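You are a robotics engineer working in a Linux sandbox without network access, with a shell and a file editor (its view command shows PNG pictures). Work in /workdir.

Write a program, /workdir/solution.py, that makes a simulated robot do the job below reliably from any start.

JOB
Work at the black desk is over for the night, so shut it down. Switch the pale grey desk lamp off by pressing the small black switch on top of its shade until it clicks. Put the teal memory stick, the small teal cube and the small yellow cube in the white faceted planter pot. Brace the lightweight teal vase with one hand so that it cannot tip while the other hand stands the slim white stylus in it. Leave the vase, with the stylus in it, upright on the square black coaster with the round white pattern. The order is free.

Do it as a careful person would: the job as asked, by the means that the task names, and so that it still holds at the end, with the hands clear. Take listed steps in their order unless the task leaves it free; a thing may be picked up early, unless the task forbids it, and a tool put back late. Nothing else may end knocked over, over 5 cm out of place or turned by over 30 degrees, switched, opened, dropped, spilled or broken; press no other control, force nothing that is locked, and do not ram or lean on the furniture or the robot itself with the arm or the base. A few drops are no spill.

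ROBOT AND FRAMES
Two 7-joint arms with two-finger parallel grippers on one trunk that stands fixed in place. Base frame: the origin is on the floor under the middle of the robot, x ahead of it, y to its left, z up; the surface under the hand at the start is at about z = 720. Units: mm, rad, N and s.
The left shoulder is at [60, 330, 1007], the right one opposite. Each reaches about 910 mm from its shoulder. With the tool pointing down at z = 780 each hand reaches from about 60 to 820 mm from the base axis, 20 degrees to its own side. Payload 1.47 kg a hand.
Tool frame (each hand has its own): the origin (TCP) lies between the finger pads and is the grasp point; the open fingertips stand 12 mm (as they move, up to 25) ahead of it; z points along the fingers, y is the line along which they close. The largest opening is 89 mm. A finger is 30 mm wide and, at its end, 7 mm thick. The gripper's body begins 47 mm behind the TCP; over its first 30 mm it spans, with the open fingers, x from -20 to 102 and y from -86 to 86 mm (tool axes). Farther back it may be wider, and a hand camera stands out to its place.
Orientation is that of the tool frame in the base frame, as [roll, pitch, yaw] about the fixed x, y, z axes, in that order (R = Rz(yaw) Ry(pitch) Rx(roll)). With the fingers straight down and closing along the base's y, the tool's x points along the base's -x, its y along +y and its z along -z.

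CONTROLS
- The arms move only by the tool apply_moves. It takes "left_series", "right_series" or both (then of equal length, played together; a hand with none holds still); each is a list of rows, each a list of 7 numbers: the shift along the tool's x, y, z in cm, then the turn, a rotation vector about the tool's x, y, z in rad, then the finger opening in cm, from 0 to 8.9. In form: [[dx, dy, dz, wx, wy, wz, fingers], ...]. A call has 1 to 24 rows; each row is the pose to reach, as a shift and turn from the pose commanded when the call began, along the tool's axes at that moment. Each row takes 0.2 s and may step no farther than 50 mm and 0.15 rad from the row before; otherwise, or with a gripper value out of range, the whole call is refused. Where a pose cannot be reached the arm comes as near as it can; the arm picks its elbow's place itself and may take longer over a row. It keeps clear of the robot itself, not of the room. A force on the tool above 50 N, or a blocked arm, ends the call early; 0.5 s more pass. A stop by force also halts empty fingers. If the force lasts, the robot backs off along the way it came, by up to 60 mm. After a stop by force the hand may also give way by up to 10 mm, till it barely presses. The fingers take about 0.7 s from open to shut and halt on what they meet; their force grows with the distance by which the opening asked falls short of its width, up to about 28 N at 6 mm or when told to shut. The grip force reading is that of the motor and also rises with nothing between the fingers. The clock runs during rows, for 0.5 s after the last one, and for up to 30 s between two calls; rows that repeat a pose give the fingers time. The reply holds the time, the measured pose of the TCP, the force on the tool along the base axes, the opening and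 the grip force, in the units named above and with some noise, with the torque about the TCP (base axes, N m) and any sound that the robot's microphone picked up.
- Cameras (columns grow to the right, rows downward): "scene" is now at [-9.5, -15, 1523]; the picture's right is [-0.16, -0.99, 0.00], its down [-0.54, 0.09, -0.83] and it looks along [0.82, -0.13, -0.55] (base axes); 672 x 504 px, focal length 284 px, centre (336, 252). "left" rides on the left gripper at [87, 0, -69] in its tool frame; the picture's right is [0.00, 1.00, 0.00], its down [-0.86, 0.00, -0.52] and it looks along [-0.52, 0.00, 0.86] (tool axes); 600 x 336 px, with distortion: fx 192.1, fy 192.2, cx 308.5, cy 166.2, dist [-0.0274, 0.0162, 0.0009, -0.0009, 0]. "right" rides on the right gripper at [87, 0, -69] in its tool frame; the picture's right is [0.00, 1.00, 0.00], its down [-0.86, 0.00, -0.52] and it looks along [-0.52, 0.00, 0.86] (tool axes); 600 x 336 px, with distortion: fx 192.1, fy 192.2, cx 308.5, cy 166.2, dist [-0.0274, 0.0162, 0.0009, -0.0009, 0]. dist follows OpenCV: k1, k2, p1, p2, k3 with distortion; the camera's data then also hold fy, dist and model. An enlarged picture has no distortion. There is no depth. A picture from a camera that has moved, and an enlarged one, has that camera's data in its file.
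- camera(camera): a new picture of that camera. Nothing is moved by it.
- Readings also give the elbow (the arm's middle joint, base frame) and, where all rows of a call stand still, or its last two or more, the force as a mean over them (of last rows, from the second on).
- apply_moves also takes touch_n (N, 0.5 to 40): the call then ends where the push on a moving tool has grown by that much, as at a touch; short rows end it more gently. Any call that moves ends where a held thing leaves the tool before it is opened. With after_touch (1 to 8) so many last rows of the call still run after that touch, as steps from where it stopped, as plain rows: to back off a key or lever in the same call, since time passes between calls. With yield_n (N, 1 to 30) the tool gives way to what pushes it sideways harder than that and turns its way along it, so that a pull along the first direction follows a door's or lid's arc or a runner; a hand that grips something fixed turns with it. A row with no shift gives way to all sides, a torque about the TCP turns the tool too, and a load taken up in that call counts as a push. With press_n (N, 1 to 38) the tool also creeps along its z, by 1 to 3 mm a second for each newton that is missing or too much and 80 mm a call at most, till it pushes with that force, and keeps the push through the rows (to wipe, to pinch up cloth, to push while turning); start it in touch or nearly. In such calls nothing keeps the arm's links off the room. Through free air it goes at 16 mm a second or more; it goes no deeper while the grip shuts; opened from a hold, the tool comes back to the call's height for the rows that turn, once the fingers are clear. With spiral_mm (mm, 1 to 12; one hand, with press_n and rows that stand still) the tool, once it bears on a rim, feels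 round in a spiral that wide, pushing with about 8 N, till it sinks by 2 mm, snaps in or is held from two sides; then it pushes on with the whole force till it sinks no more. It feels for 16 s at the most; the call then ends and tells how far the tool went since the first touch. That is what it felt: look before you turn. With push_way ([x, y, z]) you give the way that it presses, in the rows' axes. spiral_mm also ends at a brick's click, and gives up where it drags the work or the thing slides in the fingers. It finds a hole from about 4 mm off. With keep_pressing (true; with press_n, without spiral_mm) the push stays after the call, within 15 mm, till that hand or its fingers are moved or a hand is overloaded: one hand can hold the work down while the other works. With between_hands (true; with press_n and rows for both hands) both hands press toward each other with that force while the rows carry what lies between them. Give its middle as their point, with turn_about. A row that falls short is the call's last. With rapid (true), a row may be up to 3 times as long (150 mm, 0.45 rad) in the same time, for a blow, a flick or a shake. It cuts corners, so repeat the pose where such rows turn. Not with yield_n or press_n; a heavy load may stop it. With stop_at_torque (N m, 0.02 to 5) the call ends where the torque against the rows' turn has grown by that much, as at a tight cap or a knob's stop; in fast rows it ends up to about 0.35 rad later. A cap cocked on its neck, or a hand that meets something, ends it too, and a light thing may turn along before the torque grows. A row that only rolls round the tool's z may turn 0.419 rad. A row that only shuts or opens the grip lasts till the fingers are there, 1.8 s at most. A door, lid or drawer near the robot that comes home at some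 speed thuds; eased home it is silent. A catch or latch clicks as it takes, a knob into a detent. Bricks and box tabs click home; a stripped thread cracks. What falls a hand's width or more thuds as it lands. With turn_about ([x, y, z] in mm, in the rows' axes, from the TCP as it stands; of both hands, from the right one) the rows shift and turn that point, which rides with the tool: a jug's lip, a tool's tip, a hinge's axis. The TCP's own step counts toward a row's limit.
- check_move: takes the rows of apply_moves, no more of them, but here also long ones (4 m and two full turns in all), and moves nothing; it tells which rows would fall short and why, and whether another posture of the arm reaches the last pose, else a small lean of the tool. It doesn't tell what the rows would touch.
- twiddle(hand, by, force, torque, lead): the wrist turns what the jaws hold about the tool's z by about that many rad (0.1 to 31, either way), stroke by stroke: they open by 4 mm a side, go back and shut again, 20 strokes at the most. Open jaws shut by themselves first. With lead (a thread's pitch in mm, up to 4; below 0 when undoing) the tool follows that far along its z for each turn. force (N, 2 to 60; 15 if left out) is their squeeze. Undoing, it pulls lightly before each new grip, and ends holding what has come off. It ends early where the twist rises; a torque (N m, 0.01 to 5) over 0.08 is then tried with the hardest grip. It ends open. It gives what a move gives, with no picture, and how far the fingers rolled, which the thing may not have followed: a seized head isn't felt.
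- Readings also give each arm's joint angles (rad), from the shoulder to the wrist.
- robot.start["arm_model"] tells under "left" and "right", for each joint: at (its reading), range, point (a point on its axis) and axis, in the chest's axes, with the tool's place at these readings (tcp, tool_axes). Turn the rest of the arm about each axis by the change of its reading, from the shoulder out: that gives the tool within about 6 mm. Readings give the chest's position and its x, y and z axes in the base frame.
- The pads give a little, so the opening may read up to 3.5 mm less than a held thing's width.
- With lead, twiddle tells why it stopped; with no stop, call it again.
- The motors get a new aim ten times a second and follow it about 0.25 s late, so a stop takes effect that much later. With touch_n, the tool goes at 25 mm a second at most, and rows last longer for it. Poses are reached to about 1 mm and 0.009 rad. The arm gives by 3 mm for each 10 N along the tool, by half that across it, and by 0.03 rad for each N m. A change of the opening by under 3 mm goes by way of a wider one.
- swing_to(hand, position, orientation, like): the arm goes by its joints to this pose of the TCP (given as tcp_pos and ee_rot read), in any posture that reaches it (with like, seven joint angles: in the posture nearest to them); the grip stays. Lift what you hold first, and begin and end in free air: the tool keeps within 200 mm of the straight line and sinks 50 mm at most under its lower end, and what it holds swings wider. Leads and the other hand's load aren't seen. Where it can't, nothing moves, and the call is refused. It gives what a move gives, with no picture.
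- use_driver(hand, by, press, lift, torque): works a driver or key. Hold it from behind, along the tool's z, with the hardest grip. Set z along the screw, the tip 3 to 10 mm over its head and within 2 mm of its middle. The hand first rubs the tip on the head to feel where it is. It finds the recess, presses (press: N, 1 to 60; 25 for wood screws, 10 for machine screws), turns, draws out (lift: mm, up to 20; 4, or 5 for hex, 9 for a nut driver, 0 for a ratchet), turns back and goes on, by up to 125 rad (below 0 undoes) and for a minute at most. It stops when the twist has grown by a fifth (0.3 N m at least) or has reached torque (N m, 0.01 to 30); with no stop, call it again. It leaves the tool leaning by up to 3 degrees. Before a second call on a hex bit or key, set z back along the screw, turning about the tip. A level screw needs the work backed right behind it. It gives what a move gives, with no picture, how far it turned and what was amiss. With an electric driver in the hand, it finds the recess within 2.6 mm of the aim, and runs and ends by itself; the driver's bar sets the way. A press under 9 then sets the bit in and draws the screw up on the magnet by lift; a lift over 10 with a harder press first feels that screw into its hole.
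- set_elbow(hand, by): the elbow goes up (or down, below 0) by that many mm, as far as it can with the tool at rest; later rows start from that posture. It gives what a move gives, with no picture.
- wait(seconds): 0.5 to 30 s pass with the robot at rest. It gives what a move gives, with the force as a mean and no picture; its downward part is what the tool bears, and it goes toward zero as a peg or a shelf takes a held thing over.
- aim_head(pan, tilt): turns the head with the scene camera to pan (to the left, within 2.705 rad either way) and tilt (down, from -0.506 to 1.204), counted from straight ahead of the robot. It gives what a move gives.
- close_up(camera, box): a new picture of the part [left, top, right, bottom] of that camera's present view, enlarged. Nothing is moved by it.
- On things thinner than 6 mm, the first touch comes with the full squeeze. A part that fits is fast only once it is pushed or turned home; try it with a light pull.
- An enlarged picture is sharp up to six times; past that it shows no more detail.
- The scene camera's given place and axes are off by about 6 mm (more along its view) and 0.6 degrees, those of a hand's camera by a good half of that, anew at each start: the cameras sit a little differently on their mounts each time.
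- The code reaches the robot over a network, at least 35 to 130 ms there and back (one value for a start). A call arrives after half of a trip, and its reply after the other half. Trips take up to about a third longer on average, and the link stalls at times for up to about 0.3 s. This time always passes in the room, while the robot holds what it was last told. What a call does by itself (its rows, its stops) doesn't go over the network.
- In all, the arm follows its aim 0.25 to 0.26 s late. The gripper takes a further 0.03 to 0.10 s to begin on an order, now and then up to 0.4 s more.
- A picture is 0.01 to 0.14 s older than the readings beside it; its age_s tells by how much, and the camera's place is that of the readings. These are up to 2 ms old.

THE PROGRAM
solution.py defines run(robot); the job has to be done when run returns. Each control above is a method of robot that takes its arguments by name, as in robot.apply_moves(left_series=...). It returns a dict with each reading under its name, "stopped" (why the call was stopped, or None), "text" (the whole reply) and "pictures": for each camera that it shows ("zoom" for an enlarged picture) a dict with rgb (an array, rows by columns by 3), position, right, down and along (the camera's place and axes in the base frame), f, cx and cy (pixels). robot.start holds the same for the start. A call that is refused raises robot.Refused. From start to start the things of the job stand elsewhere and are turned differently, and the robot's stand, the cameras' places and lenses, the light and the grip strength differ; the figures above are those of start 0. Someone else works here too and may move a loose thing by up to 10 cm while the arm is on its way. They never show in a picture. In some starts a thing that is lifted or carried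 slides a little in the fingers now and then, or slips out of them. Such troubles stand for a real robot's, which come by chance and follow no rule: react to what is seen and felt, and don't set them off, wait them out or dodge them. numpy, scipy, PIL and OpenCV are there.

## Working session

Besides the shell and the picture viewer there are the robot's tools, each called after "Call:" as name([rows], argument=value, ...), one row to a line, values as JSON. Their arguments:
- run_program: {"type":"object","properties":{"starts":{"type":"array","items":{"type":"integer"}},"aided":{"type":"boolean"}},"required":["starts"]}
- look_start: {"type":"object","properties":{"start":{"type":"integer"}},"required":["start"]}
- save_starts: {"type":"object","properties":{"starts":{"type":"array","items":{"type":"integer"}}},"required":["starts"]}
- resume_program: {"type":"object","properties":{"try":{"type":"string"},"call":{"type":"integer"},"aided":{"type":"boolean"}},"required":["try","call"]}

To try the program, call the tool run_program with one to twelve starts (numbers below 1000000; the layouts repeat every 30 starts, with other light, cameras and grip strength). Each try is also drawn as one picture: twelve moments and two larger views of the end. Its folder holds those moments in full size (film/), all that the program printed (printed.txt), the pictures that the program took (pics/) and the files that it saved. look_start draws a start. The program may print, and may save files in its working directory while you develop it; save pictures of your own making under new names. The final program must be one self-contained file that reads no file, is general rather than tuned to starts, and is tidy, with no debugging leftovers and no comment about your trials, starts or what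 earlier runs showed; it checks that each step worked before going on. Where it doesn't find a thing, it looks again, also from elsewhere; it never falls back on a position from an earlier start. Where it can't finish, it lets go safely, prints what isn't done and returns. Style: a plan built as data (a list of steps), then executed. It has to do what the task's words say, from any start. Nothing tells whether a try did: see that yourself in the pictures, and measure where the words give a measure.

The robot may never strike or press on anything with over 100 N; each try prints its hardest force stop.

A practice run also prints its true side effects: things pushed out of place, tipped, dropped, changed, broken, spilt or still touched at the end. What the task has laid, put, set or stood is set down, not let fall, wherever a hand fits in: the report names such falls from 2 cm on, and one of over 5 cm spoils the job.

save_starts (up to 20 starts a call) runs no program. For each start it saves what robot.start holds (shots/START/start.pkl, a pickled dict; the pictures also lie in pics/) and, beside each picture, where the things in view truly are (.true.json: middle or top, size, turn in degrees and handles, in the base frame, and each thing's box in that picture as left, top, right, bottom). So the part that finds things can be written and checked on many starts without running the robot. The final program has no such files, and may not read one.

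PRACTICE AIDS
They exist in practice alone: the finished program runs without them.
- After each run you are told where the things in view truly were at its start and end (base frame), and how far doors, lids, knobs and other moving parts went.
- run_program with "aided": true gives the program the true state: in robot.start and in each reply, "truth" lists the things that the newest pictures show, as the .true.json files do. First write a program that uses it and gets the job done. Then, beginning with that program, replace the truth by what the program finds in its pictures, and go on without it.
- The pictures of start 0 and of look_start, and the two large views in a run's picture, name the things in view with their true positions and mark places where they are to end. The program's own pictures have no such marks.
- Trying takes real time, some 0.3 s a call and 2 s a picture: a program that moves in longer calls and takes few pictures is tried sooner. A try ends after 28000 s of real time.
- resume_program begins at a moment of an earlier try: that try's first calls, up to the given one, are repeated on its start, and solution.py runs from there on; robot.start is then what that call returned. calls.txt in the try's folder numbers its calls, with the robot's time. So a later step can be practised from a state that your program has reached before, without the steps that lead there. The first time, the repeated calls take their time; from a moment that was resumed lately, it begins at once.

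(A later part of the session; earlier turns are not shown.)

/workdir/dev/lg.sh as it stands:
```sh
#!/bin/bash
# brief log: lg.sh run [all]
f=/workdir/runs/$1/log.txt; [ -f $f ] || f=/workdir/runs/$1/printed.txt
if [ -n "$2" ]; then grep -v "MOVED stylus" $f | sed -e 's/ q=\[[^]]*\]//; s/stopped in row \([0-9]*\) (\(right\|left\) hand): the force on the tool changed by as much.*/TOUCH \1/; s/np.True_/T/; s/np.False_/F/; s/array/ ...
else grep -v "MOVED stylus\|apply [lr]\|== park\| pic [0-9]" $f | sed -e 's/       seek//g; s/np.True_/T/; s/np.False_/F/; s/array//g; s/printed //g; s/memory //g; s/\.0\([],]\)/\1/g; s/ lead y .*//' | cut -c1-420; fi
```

View /tmp/m.png

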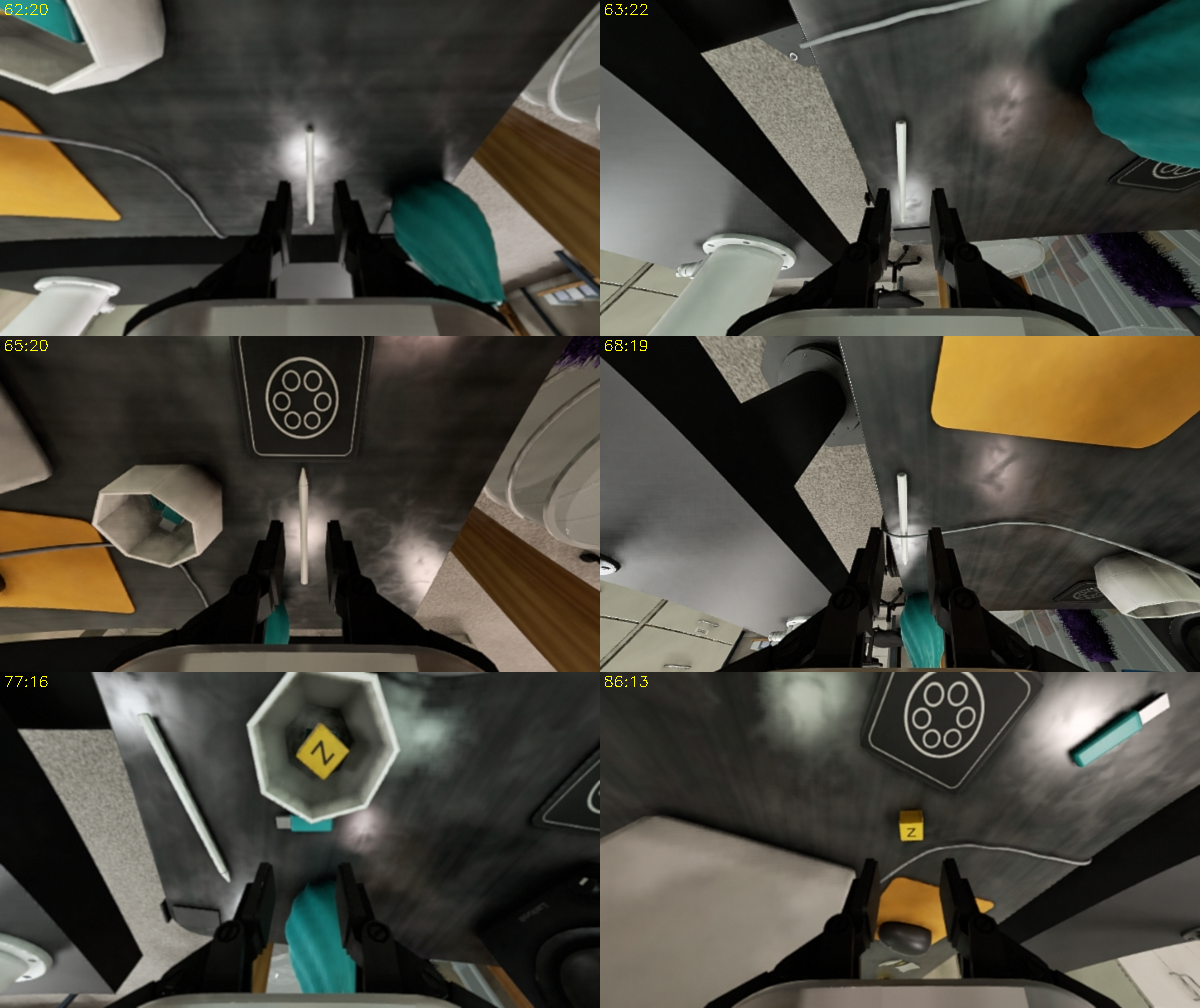

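```bash
cd /workdir && dev/lg.sh 013_start78 all 150 | grep -v "camera\|park" | sed 's/ F=\[\([^]]*\)\]/ \1/; s/  */ /g; s/apply //; s/([0-9]*+[0-9]*s) //' | sed -n 20,125p | cut -c1-110; grep -o "lead y.*" runs/013_start78/printed.txt
```

```text
 [18] t=27.5 r3 [670.3, -207.1, 1459.6] -0.6, -0.8, 0.0 w=0.0 
 >> lamp_glow 0.636
== stow teal cube
 [20] close_up scene pic 9
 seek vase 0.98 seek planter 0.91 seek coaster 0.99 seek stylus 0.99 seek yellow cube 0.57 seek teal cube 0.80
== pick teal cube 
 [21] t=38.4 r6 [616.7, -54.7, 1493.6] 0.0, 1.2, 0.1 w=39.9 
 posture off by 0.14
 [22] t=42.6 r18 [408.1, -81.0, 834.6] -0.3, 0.0, -0.1 w=39.9 
 seek vase 0.08 seek planter 0.60 seek teal cube 0.85 >> glance teal cube [404.0, -79.0] 2 err [0.5, -0.8] -3 
 [24] t=45.2 r5 [404.8, -79.2, 769.7] -0.4, -0.3, -1.0 w=34.7 
 [25] t=47.0 r6 [402.8, -79.5, 753.3] -0.2, -0.1, -1.0 w=34.7 
 [26] t=48.1 r1 [402.9, -79.4, 753.6] -0.18, 0.17, 0.35 w=22.1 
 [27] t=49.5 r4 [403.4, -79.3, 790.3] 0.7, 0.6, 0.4 w=22.1 
 [28] t=52.9 r6 [299.9, -101.5, 846.8] -0.4, -1.1, 0.0 w=22.1 
 seek vase 0.10 seek planter 0.73 >> glance planter [332.0, -96.0] 1 err [1.3, -1.0] 0
 [30] t=55.0 r3 [335.1, -95.2, 830.5] 0.2, -0.3, 1.1 w=22.1 
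 [31] t=60.4 r24 [331.0, -95.4, 766.7] 0.1, 0.2, -0.4 w=22.1 
 [32] t=61.3 r1 [330.9, -95.5, 766.7] 0.05, 0.1, 0.04 w=28.7 
 [33] t=63.6 r9 [301.8, -95.4, 847.2] 0.5, 0.5, -0.2 w=28.7 
 >> seen_in_planter (T, [('printed planter', [331.0, -95.0, 752.0], 0), ('test cube', [331.0, -95.0, 735.0], 0
== stow yellow cube
== pick yellow cube 
 [35] t=69.0 r14 [381.5, -39.9, 829.4] -1.0, 0.4, 0.6 w=39.7 
 seek vase 0.01 seek planter 0.80 seek yellow cube 0.67 >> glance yellow cube [378.0, -34.0] -5 err [0.1, 1.0]
 [37] t=71.3 r4 [377.5, -31.7, 770.9] 0.2, 0.4, 0.7 w=39.7 
 [38] t=73.3 r7 [377.4, -35.4, 755.6] 0.2, 0.3, 0.1 w=39.7 
 [39] t=74.2 r1 [377.5, -35.6, 756.6] 0.09, -0.17, -0.12 w=21.9 
 [40] t=75.6 r4 [378.0, -33.8, 788.6] 0.7, 1.1, 0.0 w=21.9 
 [41] t=79.0 r6 [326.1, -66.9, 845.5] -1.6, -0.2, -0.1 w=21.9 
 seek vase 0.07 seek planter 0.85 >> glance planter [331.0, -96.0] 1 err [-0.2, -1.2] 0
 [43] t=81.2 r3 [331.1, -97.7, 833.1] 0.2, 0.2, -0.7 w=21.9 
 [44] t=85.9 r24 [332.0, -99.0, 785.3] 0.1, 0.7, 1.0 w=21.9 TOUCH 20
 [45] t=86.9 r1 [331.9, -99.0, 785.2] -0.01, 0.06, 0.06 w=28.7 
 [46] t=89.1 r8 [326.2, -68.8, 847.1] 0.3, 0.5, -0.7 w=28.7 
 >> seen_in_planter (T, [('printed planter', [331.0, -95.0, 752.0], 0), ('test cube', [332.0, -95.0, 735.0], 0
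== stow memory stick
== pick memory stick 
 [48] t=96.5 r22 [294.1, 30.8, 815.9] -0.2, 0.3, -0.2 w=35.7 
 seek vase 0.52 seek planter 0.17 seek memory stick 0.88 >> glance memory stick [282.0, -7.0] 76 err [-0.1, -2
 [50] t=100.7 r4 [286.1, 12.6, 765.1] -0.4, -0.6, 0.5 w=35.7 
 [51] t=103.2 r8 [285.7, 8.6, 748.2] 0.4, 0.0, 0.7 w=35.7 TOUCH 8
 [52] t=104.0 r1 [285.7, 8.6, 749.1] -0.6, -1.6, 0.3 w=35.7 
 [53] t=105.1 r1 [285.6, 8.8, 749.4] 0.1, 0.11, 0.93 w=18.1 
 [54] t=107.1 r7 [284.2, 40.6, 783.7] -0.4, 1.0, -0.3 w=18.1 
 [55] t=110.6 r7 [326.9, -112.7, 847.4] -0.1, 0.0, -0.1 w=18.1 
 seek vase 0.44 seek planter 0.86 >> glance planter [332.0, -94.0] 1 err [1.3, 0.5] 0
 [57] t=112.8 r3 [335.3, -78.3, 833.9] -0.3, -0.6, 0.3 w=18.1 
 [58] t=116.2 r24 [336.4, -84.9, 802.5] -0.2, -0.6, 0.9 w=18.1 TOUCH 14
 MOVED test cube [332.0, -95.0, 735.0] -> [333.0, -90.0, 735.0]
 [59] t=117.1 r1 [335.3, -85.0, 802.3] -0.38, -0.3, 0.32 w=24.8 
 [60] t=118.9 r6 [329.7, -111.1, 848.0] -0.3, 0.6, 0.1 w=24.8 
 >> seen_in_planter (T, [('memory stick', [335.0, -92.0, 772.0], 0), ('printed planter', [333.0, -95.0, 752.0]
== stand_stylus
== carry_vase [320. 43. 720.]
 [62] t=130.6 r22 [481.6, -224.0, 838.5] 0.7, -0.3, -0.1 w=24.8 
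 [63] t=131.9 r1 [481.6, -224.0, 838.7] 0.15, 0.04, 0.23 w=88.8 
 seek planter 0.14 seek vase 0.94 >> glance vase [510.0, -279.0] 0 err [0.0, -0.7] -0
 [65] t=134.5 r5 [507.2, -278.1, 809.6] 0.5, -0.3, 0.2 w=88.8 
 [66] t=135.8 r4 [509.2, -276.2, 786.5] 0.6, 0.8, 0.0 w=88.8 
 [67] t=137.3 r1 [509.3, -276.0, 786.5] 0.28, 0.03, 0.16 w=82.5 
 [68] t=138.4 r3 [508.3, -276.8, 805.1] 0.0, -0.4, -1.3 w=82.5 
 [69] t=140.0 r5 [473.3, -186.6, 806.3] -0.8, -0.3, 0.2 w=82.5 
 [70] t=141.9 r7 [425.5, -47.5, 804.0] 0.8, -0.8, 0.0 w=82.5 
 [71] t=143.9 r7 [316.1, 43.4, 804.7] 1.4, 0.4, -0.6 w=82.5 
 [72] t=146.9 r12 [317.1, 41.8, 786.7] 0.7, -0.3, -0.4 w=82.5 TOUCH 12
 [73] t=147.9 r1 [317.2, 41.7, 786.6] 0.3, 0.21, -0.27 w=88.5 
 [74] t=150.4 r10 [255.6, 65.6, 837.5] -0.5, 1.1, 0.3 w=88.5 
== pick stylus 
 [75] t=155.9 r19 [400.8, -198.5, 820.7] 0.1, 0.4, 0.0 w=26.1 
 seek vase 0.13 seek planter 0.42 seek stylus 0.98 >> glance stylus [370.0, -270.0] 70 err [2.6, 1.3] 0 lead y
 [77] t=159.4 r4 [391.8, -205.2, 763.5] 0.1, 0.2, 0.2 w=26.1 
 [78] t=161.7 r8 [391.6, -208.1, 747.6] -0.5, 0.3, -0.3 w=26.1 TOUCH 8
 [79] t=162.5 r1 [391.5, -207.8, 748.7] -0.4, -0.5, -0.1 w=26.1 
 [80] t=163.6 r1 [391.5, -207.9, 748.7] 0.0, -0.06, 0.1 w=8.6 
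 [81] t=165.0 r4 [391.6, -205.9, 782.8] -1.4, -0.4, 0.4 w=8.6 
 [82] t=170.6 r16 [333.9, 19.9, 1018.4] 0.5, -0.6, -0.8 w=8.6 
== brace_vase 
 [83] t=171.8 l1 [327.0, 330.4, 1229.5] -0.28, 0.29, 0.1 w=40.5 
 [84] t=177.4 l19 [332.9, 113.6, 827.4] 0.0, 0.0, -0.2 w=39.9 
 [85] t=178.6 l1 [332.6, 113.2, 827.8] -0.01, 0.08, 0.03 w=88.6 
 seek planter 0.67 seek vase 0.91 >> glance vase [320.0, 40.0] 0 err [0.9, -1.3] -0
 [87] t=181.3 l6 [322.5, 44.0, 812.5] -0.1, 0.3, -0.3 w=88.6 
 [88] t=182.9 l1 [322.3, 44.0, 813.0] 0.07, 0.0, 0.74 w=67.8 
 MOVED printed vase [319.0, 41.0, 780.0] -> [321.0, 39.0, 780.0]
== lower_stylus [-141. -0. 54.] [-1. -0. 0.]
 >> sight_stylus (([322. , 39.5, 840. ]), 'tip', ([-140.6, -0. , 53.6]), ([-138.7, -0. , 54.7]), 'down', ([-0.
 [90] t=184.4 r3 [332.8, 17.0, 999.2] 0.5, -0.9, -0.3 w=8.6 
 [91] t=187.2 r11 [332.7, 17.6, 966.9] 0.1, -0.2, 0.4 w=8.6 
 [92] t=191.3 r18 [334.0, 17.1, 882.2] -0.4, -0.7, -0.8 w=8.6 
 [93] t=193.2 r14 [334.0, 18.8, 875.6] 0.5, -0.4, 1.3 w=8.6 TOUCH 7
 [94] t=194.2 r1 [334.0, 18.8, 875.5] -0.08, -0.11, 0.22 w=28.4 
 [95] t=195.3 r3 [352.4, -11.3, 883.2] -0.3, 0.3, 0.4 w=28.4 
 [96] t=196.3 l1 [322.1, 44.4, 813.4] -0.24, 0.15, 0.17 w=88.9 
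 [97] t=197.8 l5 [334.2, 117.0, 826.0] 0.1, 0.2, 0.4 w=88.9 
 >> seen_in_vase (T, [('printed vase', [321.0, 39.0, 780.0], 0), ('stylus', [320.0, 33.0, 807.0], 93)])
 [99] t=199.3 l1 [334.2, 116.6, 825.9] 0.06, 0.04, 0.23 w=40.2 
 [100] t=203.3 l11 [330.6, 329.2, 1054.0] -0.3, -0.4, -0.2 w=40.2 
== carry_vase [ 556. -140. 724.]
 [101] t=212.8 r4 [347.8, -12.0, 849.9] 0.5, 0.3, 0.3 w=28.4 
 [102] t=214.5 r1 [347.5, -11.8, 850.0] 0.28, 0.13, 0.04 w=88.7 
 seek planter 0.47 seek vase 0.75 >> glance vase [321.0, 39.0] 0 err [0.2, -0.1] -0
 [104] t=217.0 r5 [323.1, 36.7, 810.4] -0.3, 0.0, 0.4 w=88.7 
 [105] t=218.3 r4 [321.6, 37.4, 787.1] 0.7, 0.4, 0.8 w=88.7 
 [106] t=219.8 r1 [320.8, 37.4, 787.6] -0.2, 0.12, 0.14 w=82.1 
 [107] t=220.9 r3 [323.6, 37.0, 806.0] -0.1, -0.2, -2.1 w=82.1 
lead y [-1.0, 1.0, -2.0, -1.0, 1.0, 1.0, -1.0]
lead y [-1.0, 1.0, -2.0, -1.0, 1.0, 1.0, -1.0]
lead y [3.0, 5.0, 4.0, -0.0, 1.0, 1.0, -1.0]
lead y [-3.0, -3.0, 3.0, -0.0, 1.0, 1.0, -1.0]
lead y [-3.0, -3.0, 3.0, -0.0, 1.0, 1.0, -1.0]
lead y [-1.0, 1.0, 1.0, 8.0, 35.0, 35.0, 16.0]
```

View /workdir/runs/013_start78/film.png

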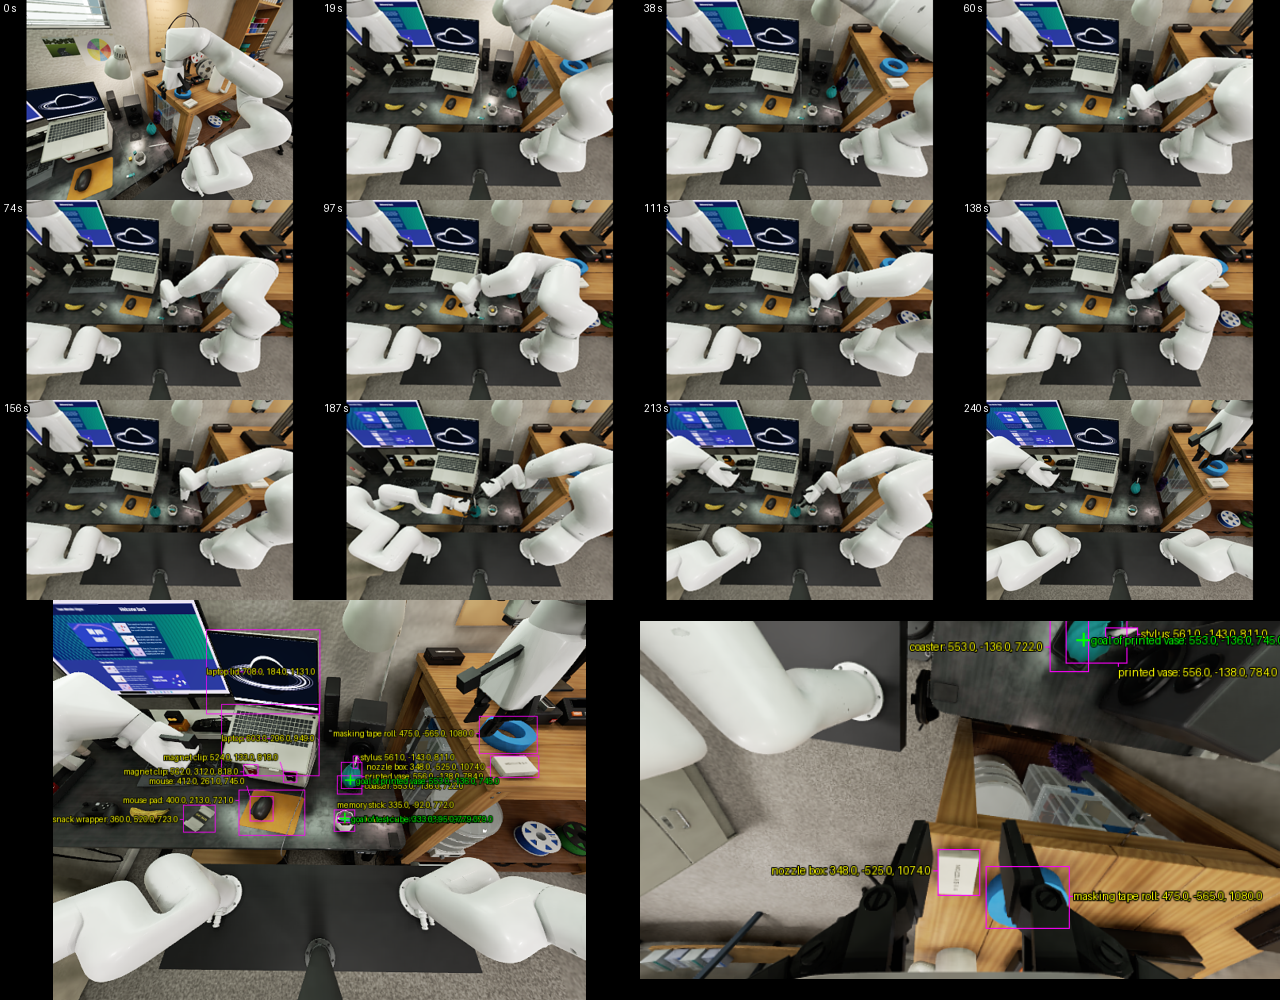

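```bash
cd /workdir; wc -l src/*.py; cat src/10_geometry.py src/20_arm.py
```

```text
  157 src/10_geometry.py
  210 src/20_arm.py
  118 src/25_route.py
   73 src/30_room.py
   79 src/40_view.py
  216 src/45_finding.py
  128 src/50_body.py
  237 src/55_watcher.py
  602 src/60_skills.py
   49 src/70_plan.py
 1869 total
"""Shuts the black desk down for the night.

The lamp is switched off, the memory stick and both cubes go into the planter, the stylus is stood in the vase while
the left hand braces that, and the vase is left on the coaster. Everything is found in the pictures by fitting its
outline, and the arms are routed round a model of the furniture. PLAN, at the end, lists the steps.
Units are mm and rad; poses are 4 x 4 matrices in the base frame.
"""
import contextlib
import copy
import itertools
import math
import operator
from collections import namedtuple
from math import radians

import cv2
import numpy as np
from scipy import ndimage, spatial
from scipy.spatial.transform import Rotation

UP = np.array([0.0, 0.0, 1.0])
DESK_Z = 720.0
RANDOM = np.random.default_rng(0)


class Setback(Exception):
    """One go at a step did not work; the step may be tried again."""


class NoRoom(Setback):
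    """The arm cannot get to where it is wanted."""


# ---------------------------------------------------------------- geometry

def unit(v):
    v = np.asarray(v, float)
    return v / np.linalg.norm(v, axis=-1, keepdims=True)


def heading(angle):
    return np.array([math.cos(angle), math.sin(angle), 0.0])


def about(axis, angle):
    return Rotation.from_rotvec(np.asarray(axis, float) * angle).as_matrix()


def pose(rotation, position):
    result = np.eye(4)
    result[:3, :3], result[:3, 3] = rotation, position
    return result


def shifted(start, by):
    return pose(start[:3, :3], start[:3, 3] + by)


def carry(frame, points):
    return np.asarray(points, float) @ frame[:3, :3].T + frame[:3, 3]


def at_height(point, z):
    return np.array([point[0], point[1], z], float)


def at_level(tool, z):
    return pose(tool[:3, :3], at_height(tool[:3, 3], z))


def apart(a, b):
    """Distance in plan."""
    return math.hypot(a[0] - b[0], a[1] - b[1])


def tool_axes(facing, lean=0.0):
    """Fingers down, tool x along the heading `facing`; then the fingers lean towards that heading.

    A positive lean lifts the hand camera, a negative one puts it underneath."""
    x = heading(facing) * math.cos(lean) + UP * math.sin(lean)
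    z = heading(facing) * math.sin(lean) - UP * math.cos(lean)
    return np.column_stack([x, np.cross(z, x), z])


def grasp(point, facing, lean, ahead=0.0):
    """The tool pose that has the point so far ahead of its TCP."""
    axes = tool_axes(facing, lean)
    return pose(axes, point - ahead * axes[:, 2])


def backed(tool, by):
    return shifted(tool, -by * tool[:3, 2])


def wrapped(angle, period=2 * math.pi):
    return (angle + period / 2) % period - period / 2


def blend(a, b, shares):
    """Poses on the straight way from a to b."""
    turn = Rotation.from_matrix(a[:3, :3].T @ b[:3, :3]).as_rotvec()
    return [pose(a[:3, :3] @ about(turn, s), a[:3, 3] + s * (b[:3, 3] - a[:3, 3])) for s in shares]


def span(a, b):
    """Distance and angle between two poses."""
    return np.linalg.norm(b[:3, 3] - a[:3, 3]), Rotation.from_matrix(a[:3, :3].T @ b[:3, :3]).magnitude()


def beads(radius, *corners):
    """Balls (x, y, z, r) strung along a polyline."""
    points = [corners[0]]
    for a, b in zip(corners, corners[1:]):
        points += list(np.linspace(a, b, math.ceil(math.dist(a, b) / (1.2 * radius)) + 1)[1:])
    return np.column_stack([points, np.full(len(points), float(radius))])


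class Solid:
    """A box, or with round_=True a cylinder about its own z, given by its middle and half sizes."""

    def __init__(self, middle, half, rotation=np.eye(3), round_=False):
        self.middle, self.half = np.array(middle, float), np.array(half, float)
        self.rotation, self.round = rotation, round_

    def moved(self, frame):
        return Solid(carry(frame, self.middle), self.half, frame[:3, :3] @ self.rotation, self.round)

    def grown(self, by):
        return Solid(self.middle, self.half + by, self.rotation, self.round)

    def distance(self, points):
        local = np.abs((points - self.middle.astype(points.dtype)) @ self.rotation.astype(points.dtype))
        x, y, z = local[..., 0], local[..., 1], local[..., 2]
        over = [np.hypot(x, y) - self.half[0]] if self.round else [x - self.half[0], y - self.half[1]]
        over.append(z - self.half[2])
        return np.sqrt(sum(np.maximum(o, 0) ** 2 for o in over)) + np.minimum(np.maximum.reduce(over), 0)


def block(x, y, z, yaw=0.0, pitch=0.0):
    """A box from its ranges, then turned about its middle (degrees)."""
    ranges = np.array([x, y, z], float)
    rotation = Rotation.from_euler("yz", [pitch, yaw], degrees=True).as_matrix()
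    return Solid(ranges.mean(1), np.ptp(ranges, axis=1) / 2, rotation)


def rod(a, b, radius):
    a, b = np.array(a, float), np.array(b, float)
    rotation = Rotation.align_vectors([b - a], [UP])[0].as_matrix()
    return Solid((a + b) / 2, (radius, radius, math.dist(a, b) / 2), rotation, round_=True)


def gap_to(solids, points):
    """Distance from each point to the nearest of the solids."""
    gaps = np.full(points.shape[:-1], 999.0, points.dtype)
    for solid in solids:
        gaps = np.minimum(gaps, solid.distance(points))
    return gaps


# ---------------------------------------------------------------- the robot's body

# Balls round each link of the upright right arm, from its shoulder; the left arm is the mirror image.
LINK_BALLS = [
    beads(56, (0, 0, -230), (0, 0, -110)),
    beads(58, (0, 0, -60), (0, 0, 0), (0, 40, 0)),
    beads(56, (0, 80, 0), (0, 75, 115), (0, 0, 130), (0, 0, 190)),
    beads(54, (20, 0, 240), (52, 15, 293), (52, -35, 293)),
    beads(53, (52, -78, 293), (-25, -72, 352), (-25, 0, 352), (-25, 0, 470)),
    beads(46, (-25, 0, 520), (-25, -55, 575), (-25, -55, 635)),
    beads(49, (-25, 5, 640), (-98, 0, 636), (-98, 0, 700)),
]
HAND_BALLS = np.vstack([
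    beads(43, (0, 0, -135), (0, 0, -112)),
    beads(31, (0, -22, -85), (0, 22, -85)),
    beads(21, (0, -32, -63), (0, 32, -63)),
    beads(14, (42, 0, -122), (72, 0, -98)),
    beads(24, (92, -7, -78), (92, 7, -78)),
])
TRUNK = [block((-135, 175), (-450, 450), (600, 745)), rod((-75, 0, 740), (-75, 0, 1450), 50),
         rod((-50, 0, 1430), (-50, 0, 1620), 100)]
WIDE_OPEN, LEAST_GAP = 89.0, 2.0
Option = namedtuple("Option", "cost index postures")
cost_of = operator.attrgetter("cost")


def tip_reach(opening):
    """How far the fingertips stand ahead of the TCP; they swing forward as they close."""
    return -29.5 + math.sqrt(54.8 ** 2 - max(opening / 2 - 8.5, 0) ** 2)


def finger_balls(opening):
    """Balls round both fingers and their links, in the tool frame."""
    half, tip = opening / 2, tip_reach(opening)
    one = [(x, half + 3.5, tip - back, 4) for x in (-11, 0, 11) for back in (4, 18)]
    one += [(0, half + 6, tip - 17, 8), (0, half + 3, tip - 34, 12), (0, half + 10, tip - 52, 13),
            (0, half + 26, tip - 64, 12), (0, half + 37, tip - 74, 12)]
    return np.vstack([one, np.array(one) * (1, -1, 1, 1)])


class Arm:
    """Kinematics of one arm, on whole batches of postures."""

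    def __init__(self, hand, start):
        model = start["arm_model"][hand]
        chest = pose(np.array(start["chest axes"], float).T, start["chest position"])
        self.points = carry(chest, model["point"])
        self.axes = unit(np.array(model["axis"]) @ chest[:3, :3].T)
        self.cross = np.array([np.cross(np.eye(3), axis) for axis in self.axes])
        self.home = np.array(model["at"])
        self.low, self.high = np.array(model["range"]).T
        self.tool = chest @ pose(Rotation.from_matrix(np.array(model["tool_axes"]).T).as_matrix(), model["tcp"])
        self.shoulder = self.points[0]
        mirror = np.array([1, 1 if hand == "right" else -1, 1])
        upright = self.frames(np.zeros((1, 7)))[0]
        self.link_points = [carry(np.linalg.inv(frame), balls[:, :3] * mirror + self.shoulder)
                            for frame, balls in zip(upright, LINK_BALLS)]
        self.link_radii = np.concatenate([balls[:, 3] for balls in LINK_BALLS])
        self.link_of = np.concatenate([np.full(len(balls), k) for k, balls in enumerate(LINK_BALLS)])

    def frames(self, q):
        """How the base and each link have moved from the home posture: (n, 8, 4, 4)."""
        angle = (q - self.home)[:, :, None, None]
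        turn = np.eye(3) + np.sin(angle) * self.cross + (1 - np.cos(angle)) * (self.cross @ self.cross)
        joint = np.tile(np.eye(4), (len(q), 8, 1, 1))
        joint[:, 1:, :3, :3] = turn
        joint[:, 1:, :3, 3] = self.points - (turn @ self.points[:, :, None])[..., 0]
        for k in range(2, 8):
            joint[:, k] = joint[:, k - 1] @ joint[:, k]
        return joint

    def tool_poses(self, q):
        return self.frames(q)[:, 7] @ self.tool

    def jacobian(self, frames):
        """The tool's shift (in units of 300 mm) and turn for each joint: (n, 7, 6)."""
        tcp = (frames[:, 7] @ self.tool)[:, None, :3, 3]
        axes = (frames[:, :7, :3, :3] @ self.axes[:, :, None])[..., 0]
        points = (frames[:, :7, :3, :3] @ self.points[:, :, None])[..., 0] + frames[:, :7, :3, 3]
        return np.concatenate([np.cross(axes, tcp - points) / 300, axes], axis=2)

    def solve(self, q, goals, rounds):
        """Least joint motion from q towards the goal poses, as the arm itself goes. Gives q and 'reached'."""
        for _ in range(rounds):
            frames = self.frames(q)
            tool = frames[:, 7] @ self.tool
            shift = (goals[..., :3, 3] - tool[:, :3, 3]) / 300
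            turn = Rotation.from_matrix(goals[..., :3, :3] @ tool[:, :3, :3].transpose(0, 2, 1)).as_rotvec()
            error = np.hstack([shift, turn])
            jacobian = self.jacobian(frames)
            damped = jacobian.transpose(0, 2, 1) @ jacobian + 1e-3 * np.eye(6)
            step = (jacobian @ np.linalg.solve(damped, error[..., None]))[..., 0]
            step /= np.maximum(np.abs(step).max(1, keepdims=True) / 0.5, 1)
            q = np.clip(q + step, self.low + 0.02, self.high - 0.02)
        return q, np.abs(error).max(1) < 0.004

    def swivels(self, q, side):
        """The postures, 0.1 rad apart, through which the elbow swings to one side with the tool at rest."""
        goal, way, direction = self.tool_poses(q[None]), [q], None
        for _ in range(16):
            null = np.linalg.svd(self.jacobian(self.frames(way[-1][None]))[0].T)[2][-1]
            direction = null * (side * np.sign(null[0] + 1e-9) if direction is None else np.sign(null @ direction))
            after, reached = self.solve(way[-1][None] + 0.1 * direction / np.abs(direction).max(), goal, 3)
            if not reached[0]:
                break
            way.append(after[0])
        return np.array(way)

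    def balls(self, q, opening, load=None):
        """Middles (n, m, 3) and radii of the balls round links, hand, fingers and load, in this order."""
        frames = self.frames(q)
        on_tool = np.vstack([HAND_BALLS, finger_balls(opening)] + ([] if load is None else [load]))
        groups = self.link_points + [carry(self.tool, on_tool[:, :3])]
        middles = [points @ frames[:, k, :3, :3].transpose(0, 2, 1) + frames[:, k, None, :3, 3]
                   for k, points in enumerate(groups)]
        return np.concatenate(middles, axis=1).astype(np.float32), np.concatenate([self.link_radii, on_tool[:, 3]])


def ball_gaps(a, a_radii, b, b_radii):
    """Smallest gap between two sets of balls, for each posture of the batch."""
    square = (a * a).sum(-1)[..., :, None] + (b * b).sum(-1)[..., None, :] - 2 * a @ np.swapaxes(b, -1, -2)
    gaps = np.sqrt(np.maximum(square, 0)) - (a_radii[:, None] + b_radii).astype(np.float32)
    return gaps.min(axis=(-1, -2))


def softened(gap, give):
    """The gap to something that gives way by so much: better kept, but a bar only beyond that."""
    return LEAST_GAP + 12 + np.maximum(gap, gap * 12 / give)


def tightness(gap, strain=0.0):
    return 8 * (1 - np.minimum(gap, 30) / 30) ** 2 + 4 * strain


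def effort(a, b):
    """The cost of going from one posture to another."""
    return np.abs(a - b) @ (0.3, 0.5, 0.3, 0.3, 0.2, 0.2, 0.12)


class Space:
    """What one arm, with its fingers and load as given, has to keep clear of."""

    def __init__(self, arm, opening, load, desk, solids, other_balls, soft, give):
        self.arm, self.opening, self.load = arm, opening, load
        self.desk, self.solids, self.other_balls, self.soft, self.give = desk, solids, other_balls, soft, give

    def clearance(self, q, on_desk=False):
        """Smallest gap for each posture. With on_desk, fingers and load may come right down to the desk."""
        middles, radii = self.arm.balls(q, self.opening, self.load)
        link = np.concatenate([self.arm.link_of, np.full(len(radii) - len(self.arm.link_of), 7)])
        fingers = len(self.arm.link_of) + len(HAND_BALLS)
        gaps = self.desk.distance(middles) - radii
        if on_desk:
            gaps[:, fingers:] = np.where(gaps[:, fingers:] > -4, 99, gaps[:, fingers:])
        moving = link > 1
        points, gaps = middles[:, moving], gaps[:, moving]
        least = np.minimum(gaps, gap_to(self.solids, points) - radii[moving]).min(1)
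        least = np.minimum(least, softened((gap_to(self.soft, points) - radii[moving]).min(1), self.give))
        for near, far in ((link <= 2, link >= 5), ((link == 3) | (link == 4), link == 7)):
            least = np.minimum(least, ball_gaps(middles[:, near], radii[near], middles[:, far], radii[far]))
        return np.minimum(least, ball_gaps(points, radii[moving], *self.other_balls))

    def excuse(self, q):
        """Trims the margin of whatever the arm already stands too near to at this posture."""
        middles, radii = self.arm.balls(q[None], self.opening, self.load)
        moving = np.count_nonzero(self.arm.link_of <= 1)
        gaps = [(solid.distance(middles[0]) - radii)[moving:].min() for solid in self.solids]
        self.solids = [solid.grown(min(gap - 3, 0)) for solid, gap in zip(self.solids, gaps)]
        return self

    def rate(self, q, ways, on_desk=True, leap=0.7):
        """Follows tool ways (n, steps, 4, 4) from postures q. Gives the least gap, the strain and the postures.

        A way fails where a joint would have to turn by more than `leap` in one step."""
        gap, strain = self.clearance(q, on_desk), self.strain(q)
        postures = np.repeat(q[:, None], ways.shape[1], axis=1)
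        for k in range(1, ways.shape[1]):
            live = np.flatnonzero(gap > -10)
            if not len(live):
                break
            before = postures[live, k - 1]
            after, reached = self.arm.solve(before, ways[live, k], 4)
            smooth = reached & (np.abs(after - before).max(1) < leap)
            gap[live] = np.where(smooth, np.minimum(gap[live], self.clearance(after, on_desk)), -99)
            strain[live] = np.maximum(strain[live], self.strain(after))
            postures[live, k:] = after[:, None]
        return gap, strain, postures

    def strain(self, q):
        """Grows near the joints' limits and as the elbow comes straight."""
        room = np.minimum(q - self.arm.low, self.arm.high - q)
        return (np.maximum(1 - room / 0.35, 0) ** 2).sum(1) + np.maximum(1 - q[:, 3] / 0.7, 0) ** 2

    def rank(self, now, ways, costs=0.0):
        """Rates tool ways (n, steps, 4, 4), each from several postures; gives the options that work, best first."""
        ways, tries = np.array(ways), int(np.clip(800 // len(ways), 6, 60))
        index = np.repeat(np.arange(len(ways)), tries)
        seeds = RANDOM.uniform(self.arm.low, self.arm.high, (len(index), 7)) * (0.7, 0.5, 0.5, 1, 0.8, 0.8, 1)
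        seeds[::tries] = now
        for k in (1, 2):
            seeds[k::tries, :6] = now[:6]
        first, reached = self.arm.solve(seeds, ways[index, 0], 25)
        index, first = index[reached], first[reached]
        if not len(index):
            return []
        gap, strain, postures = self.rate(first, ways[index])
        cost = (np.zeros(len(ways)) + costs)[index] + tightness(gap, strain)
        return [Option(cost[k], index[k], postures[k]) for k in np.argsort(cost) if gap[k] >= LEAST_GAP]
```

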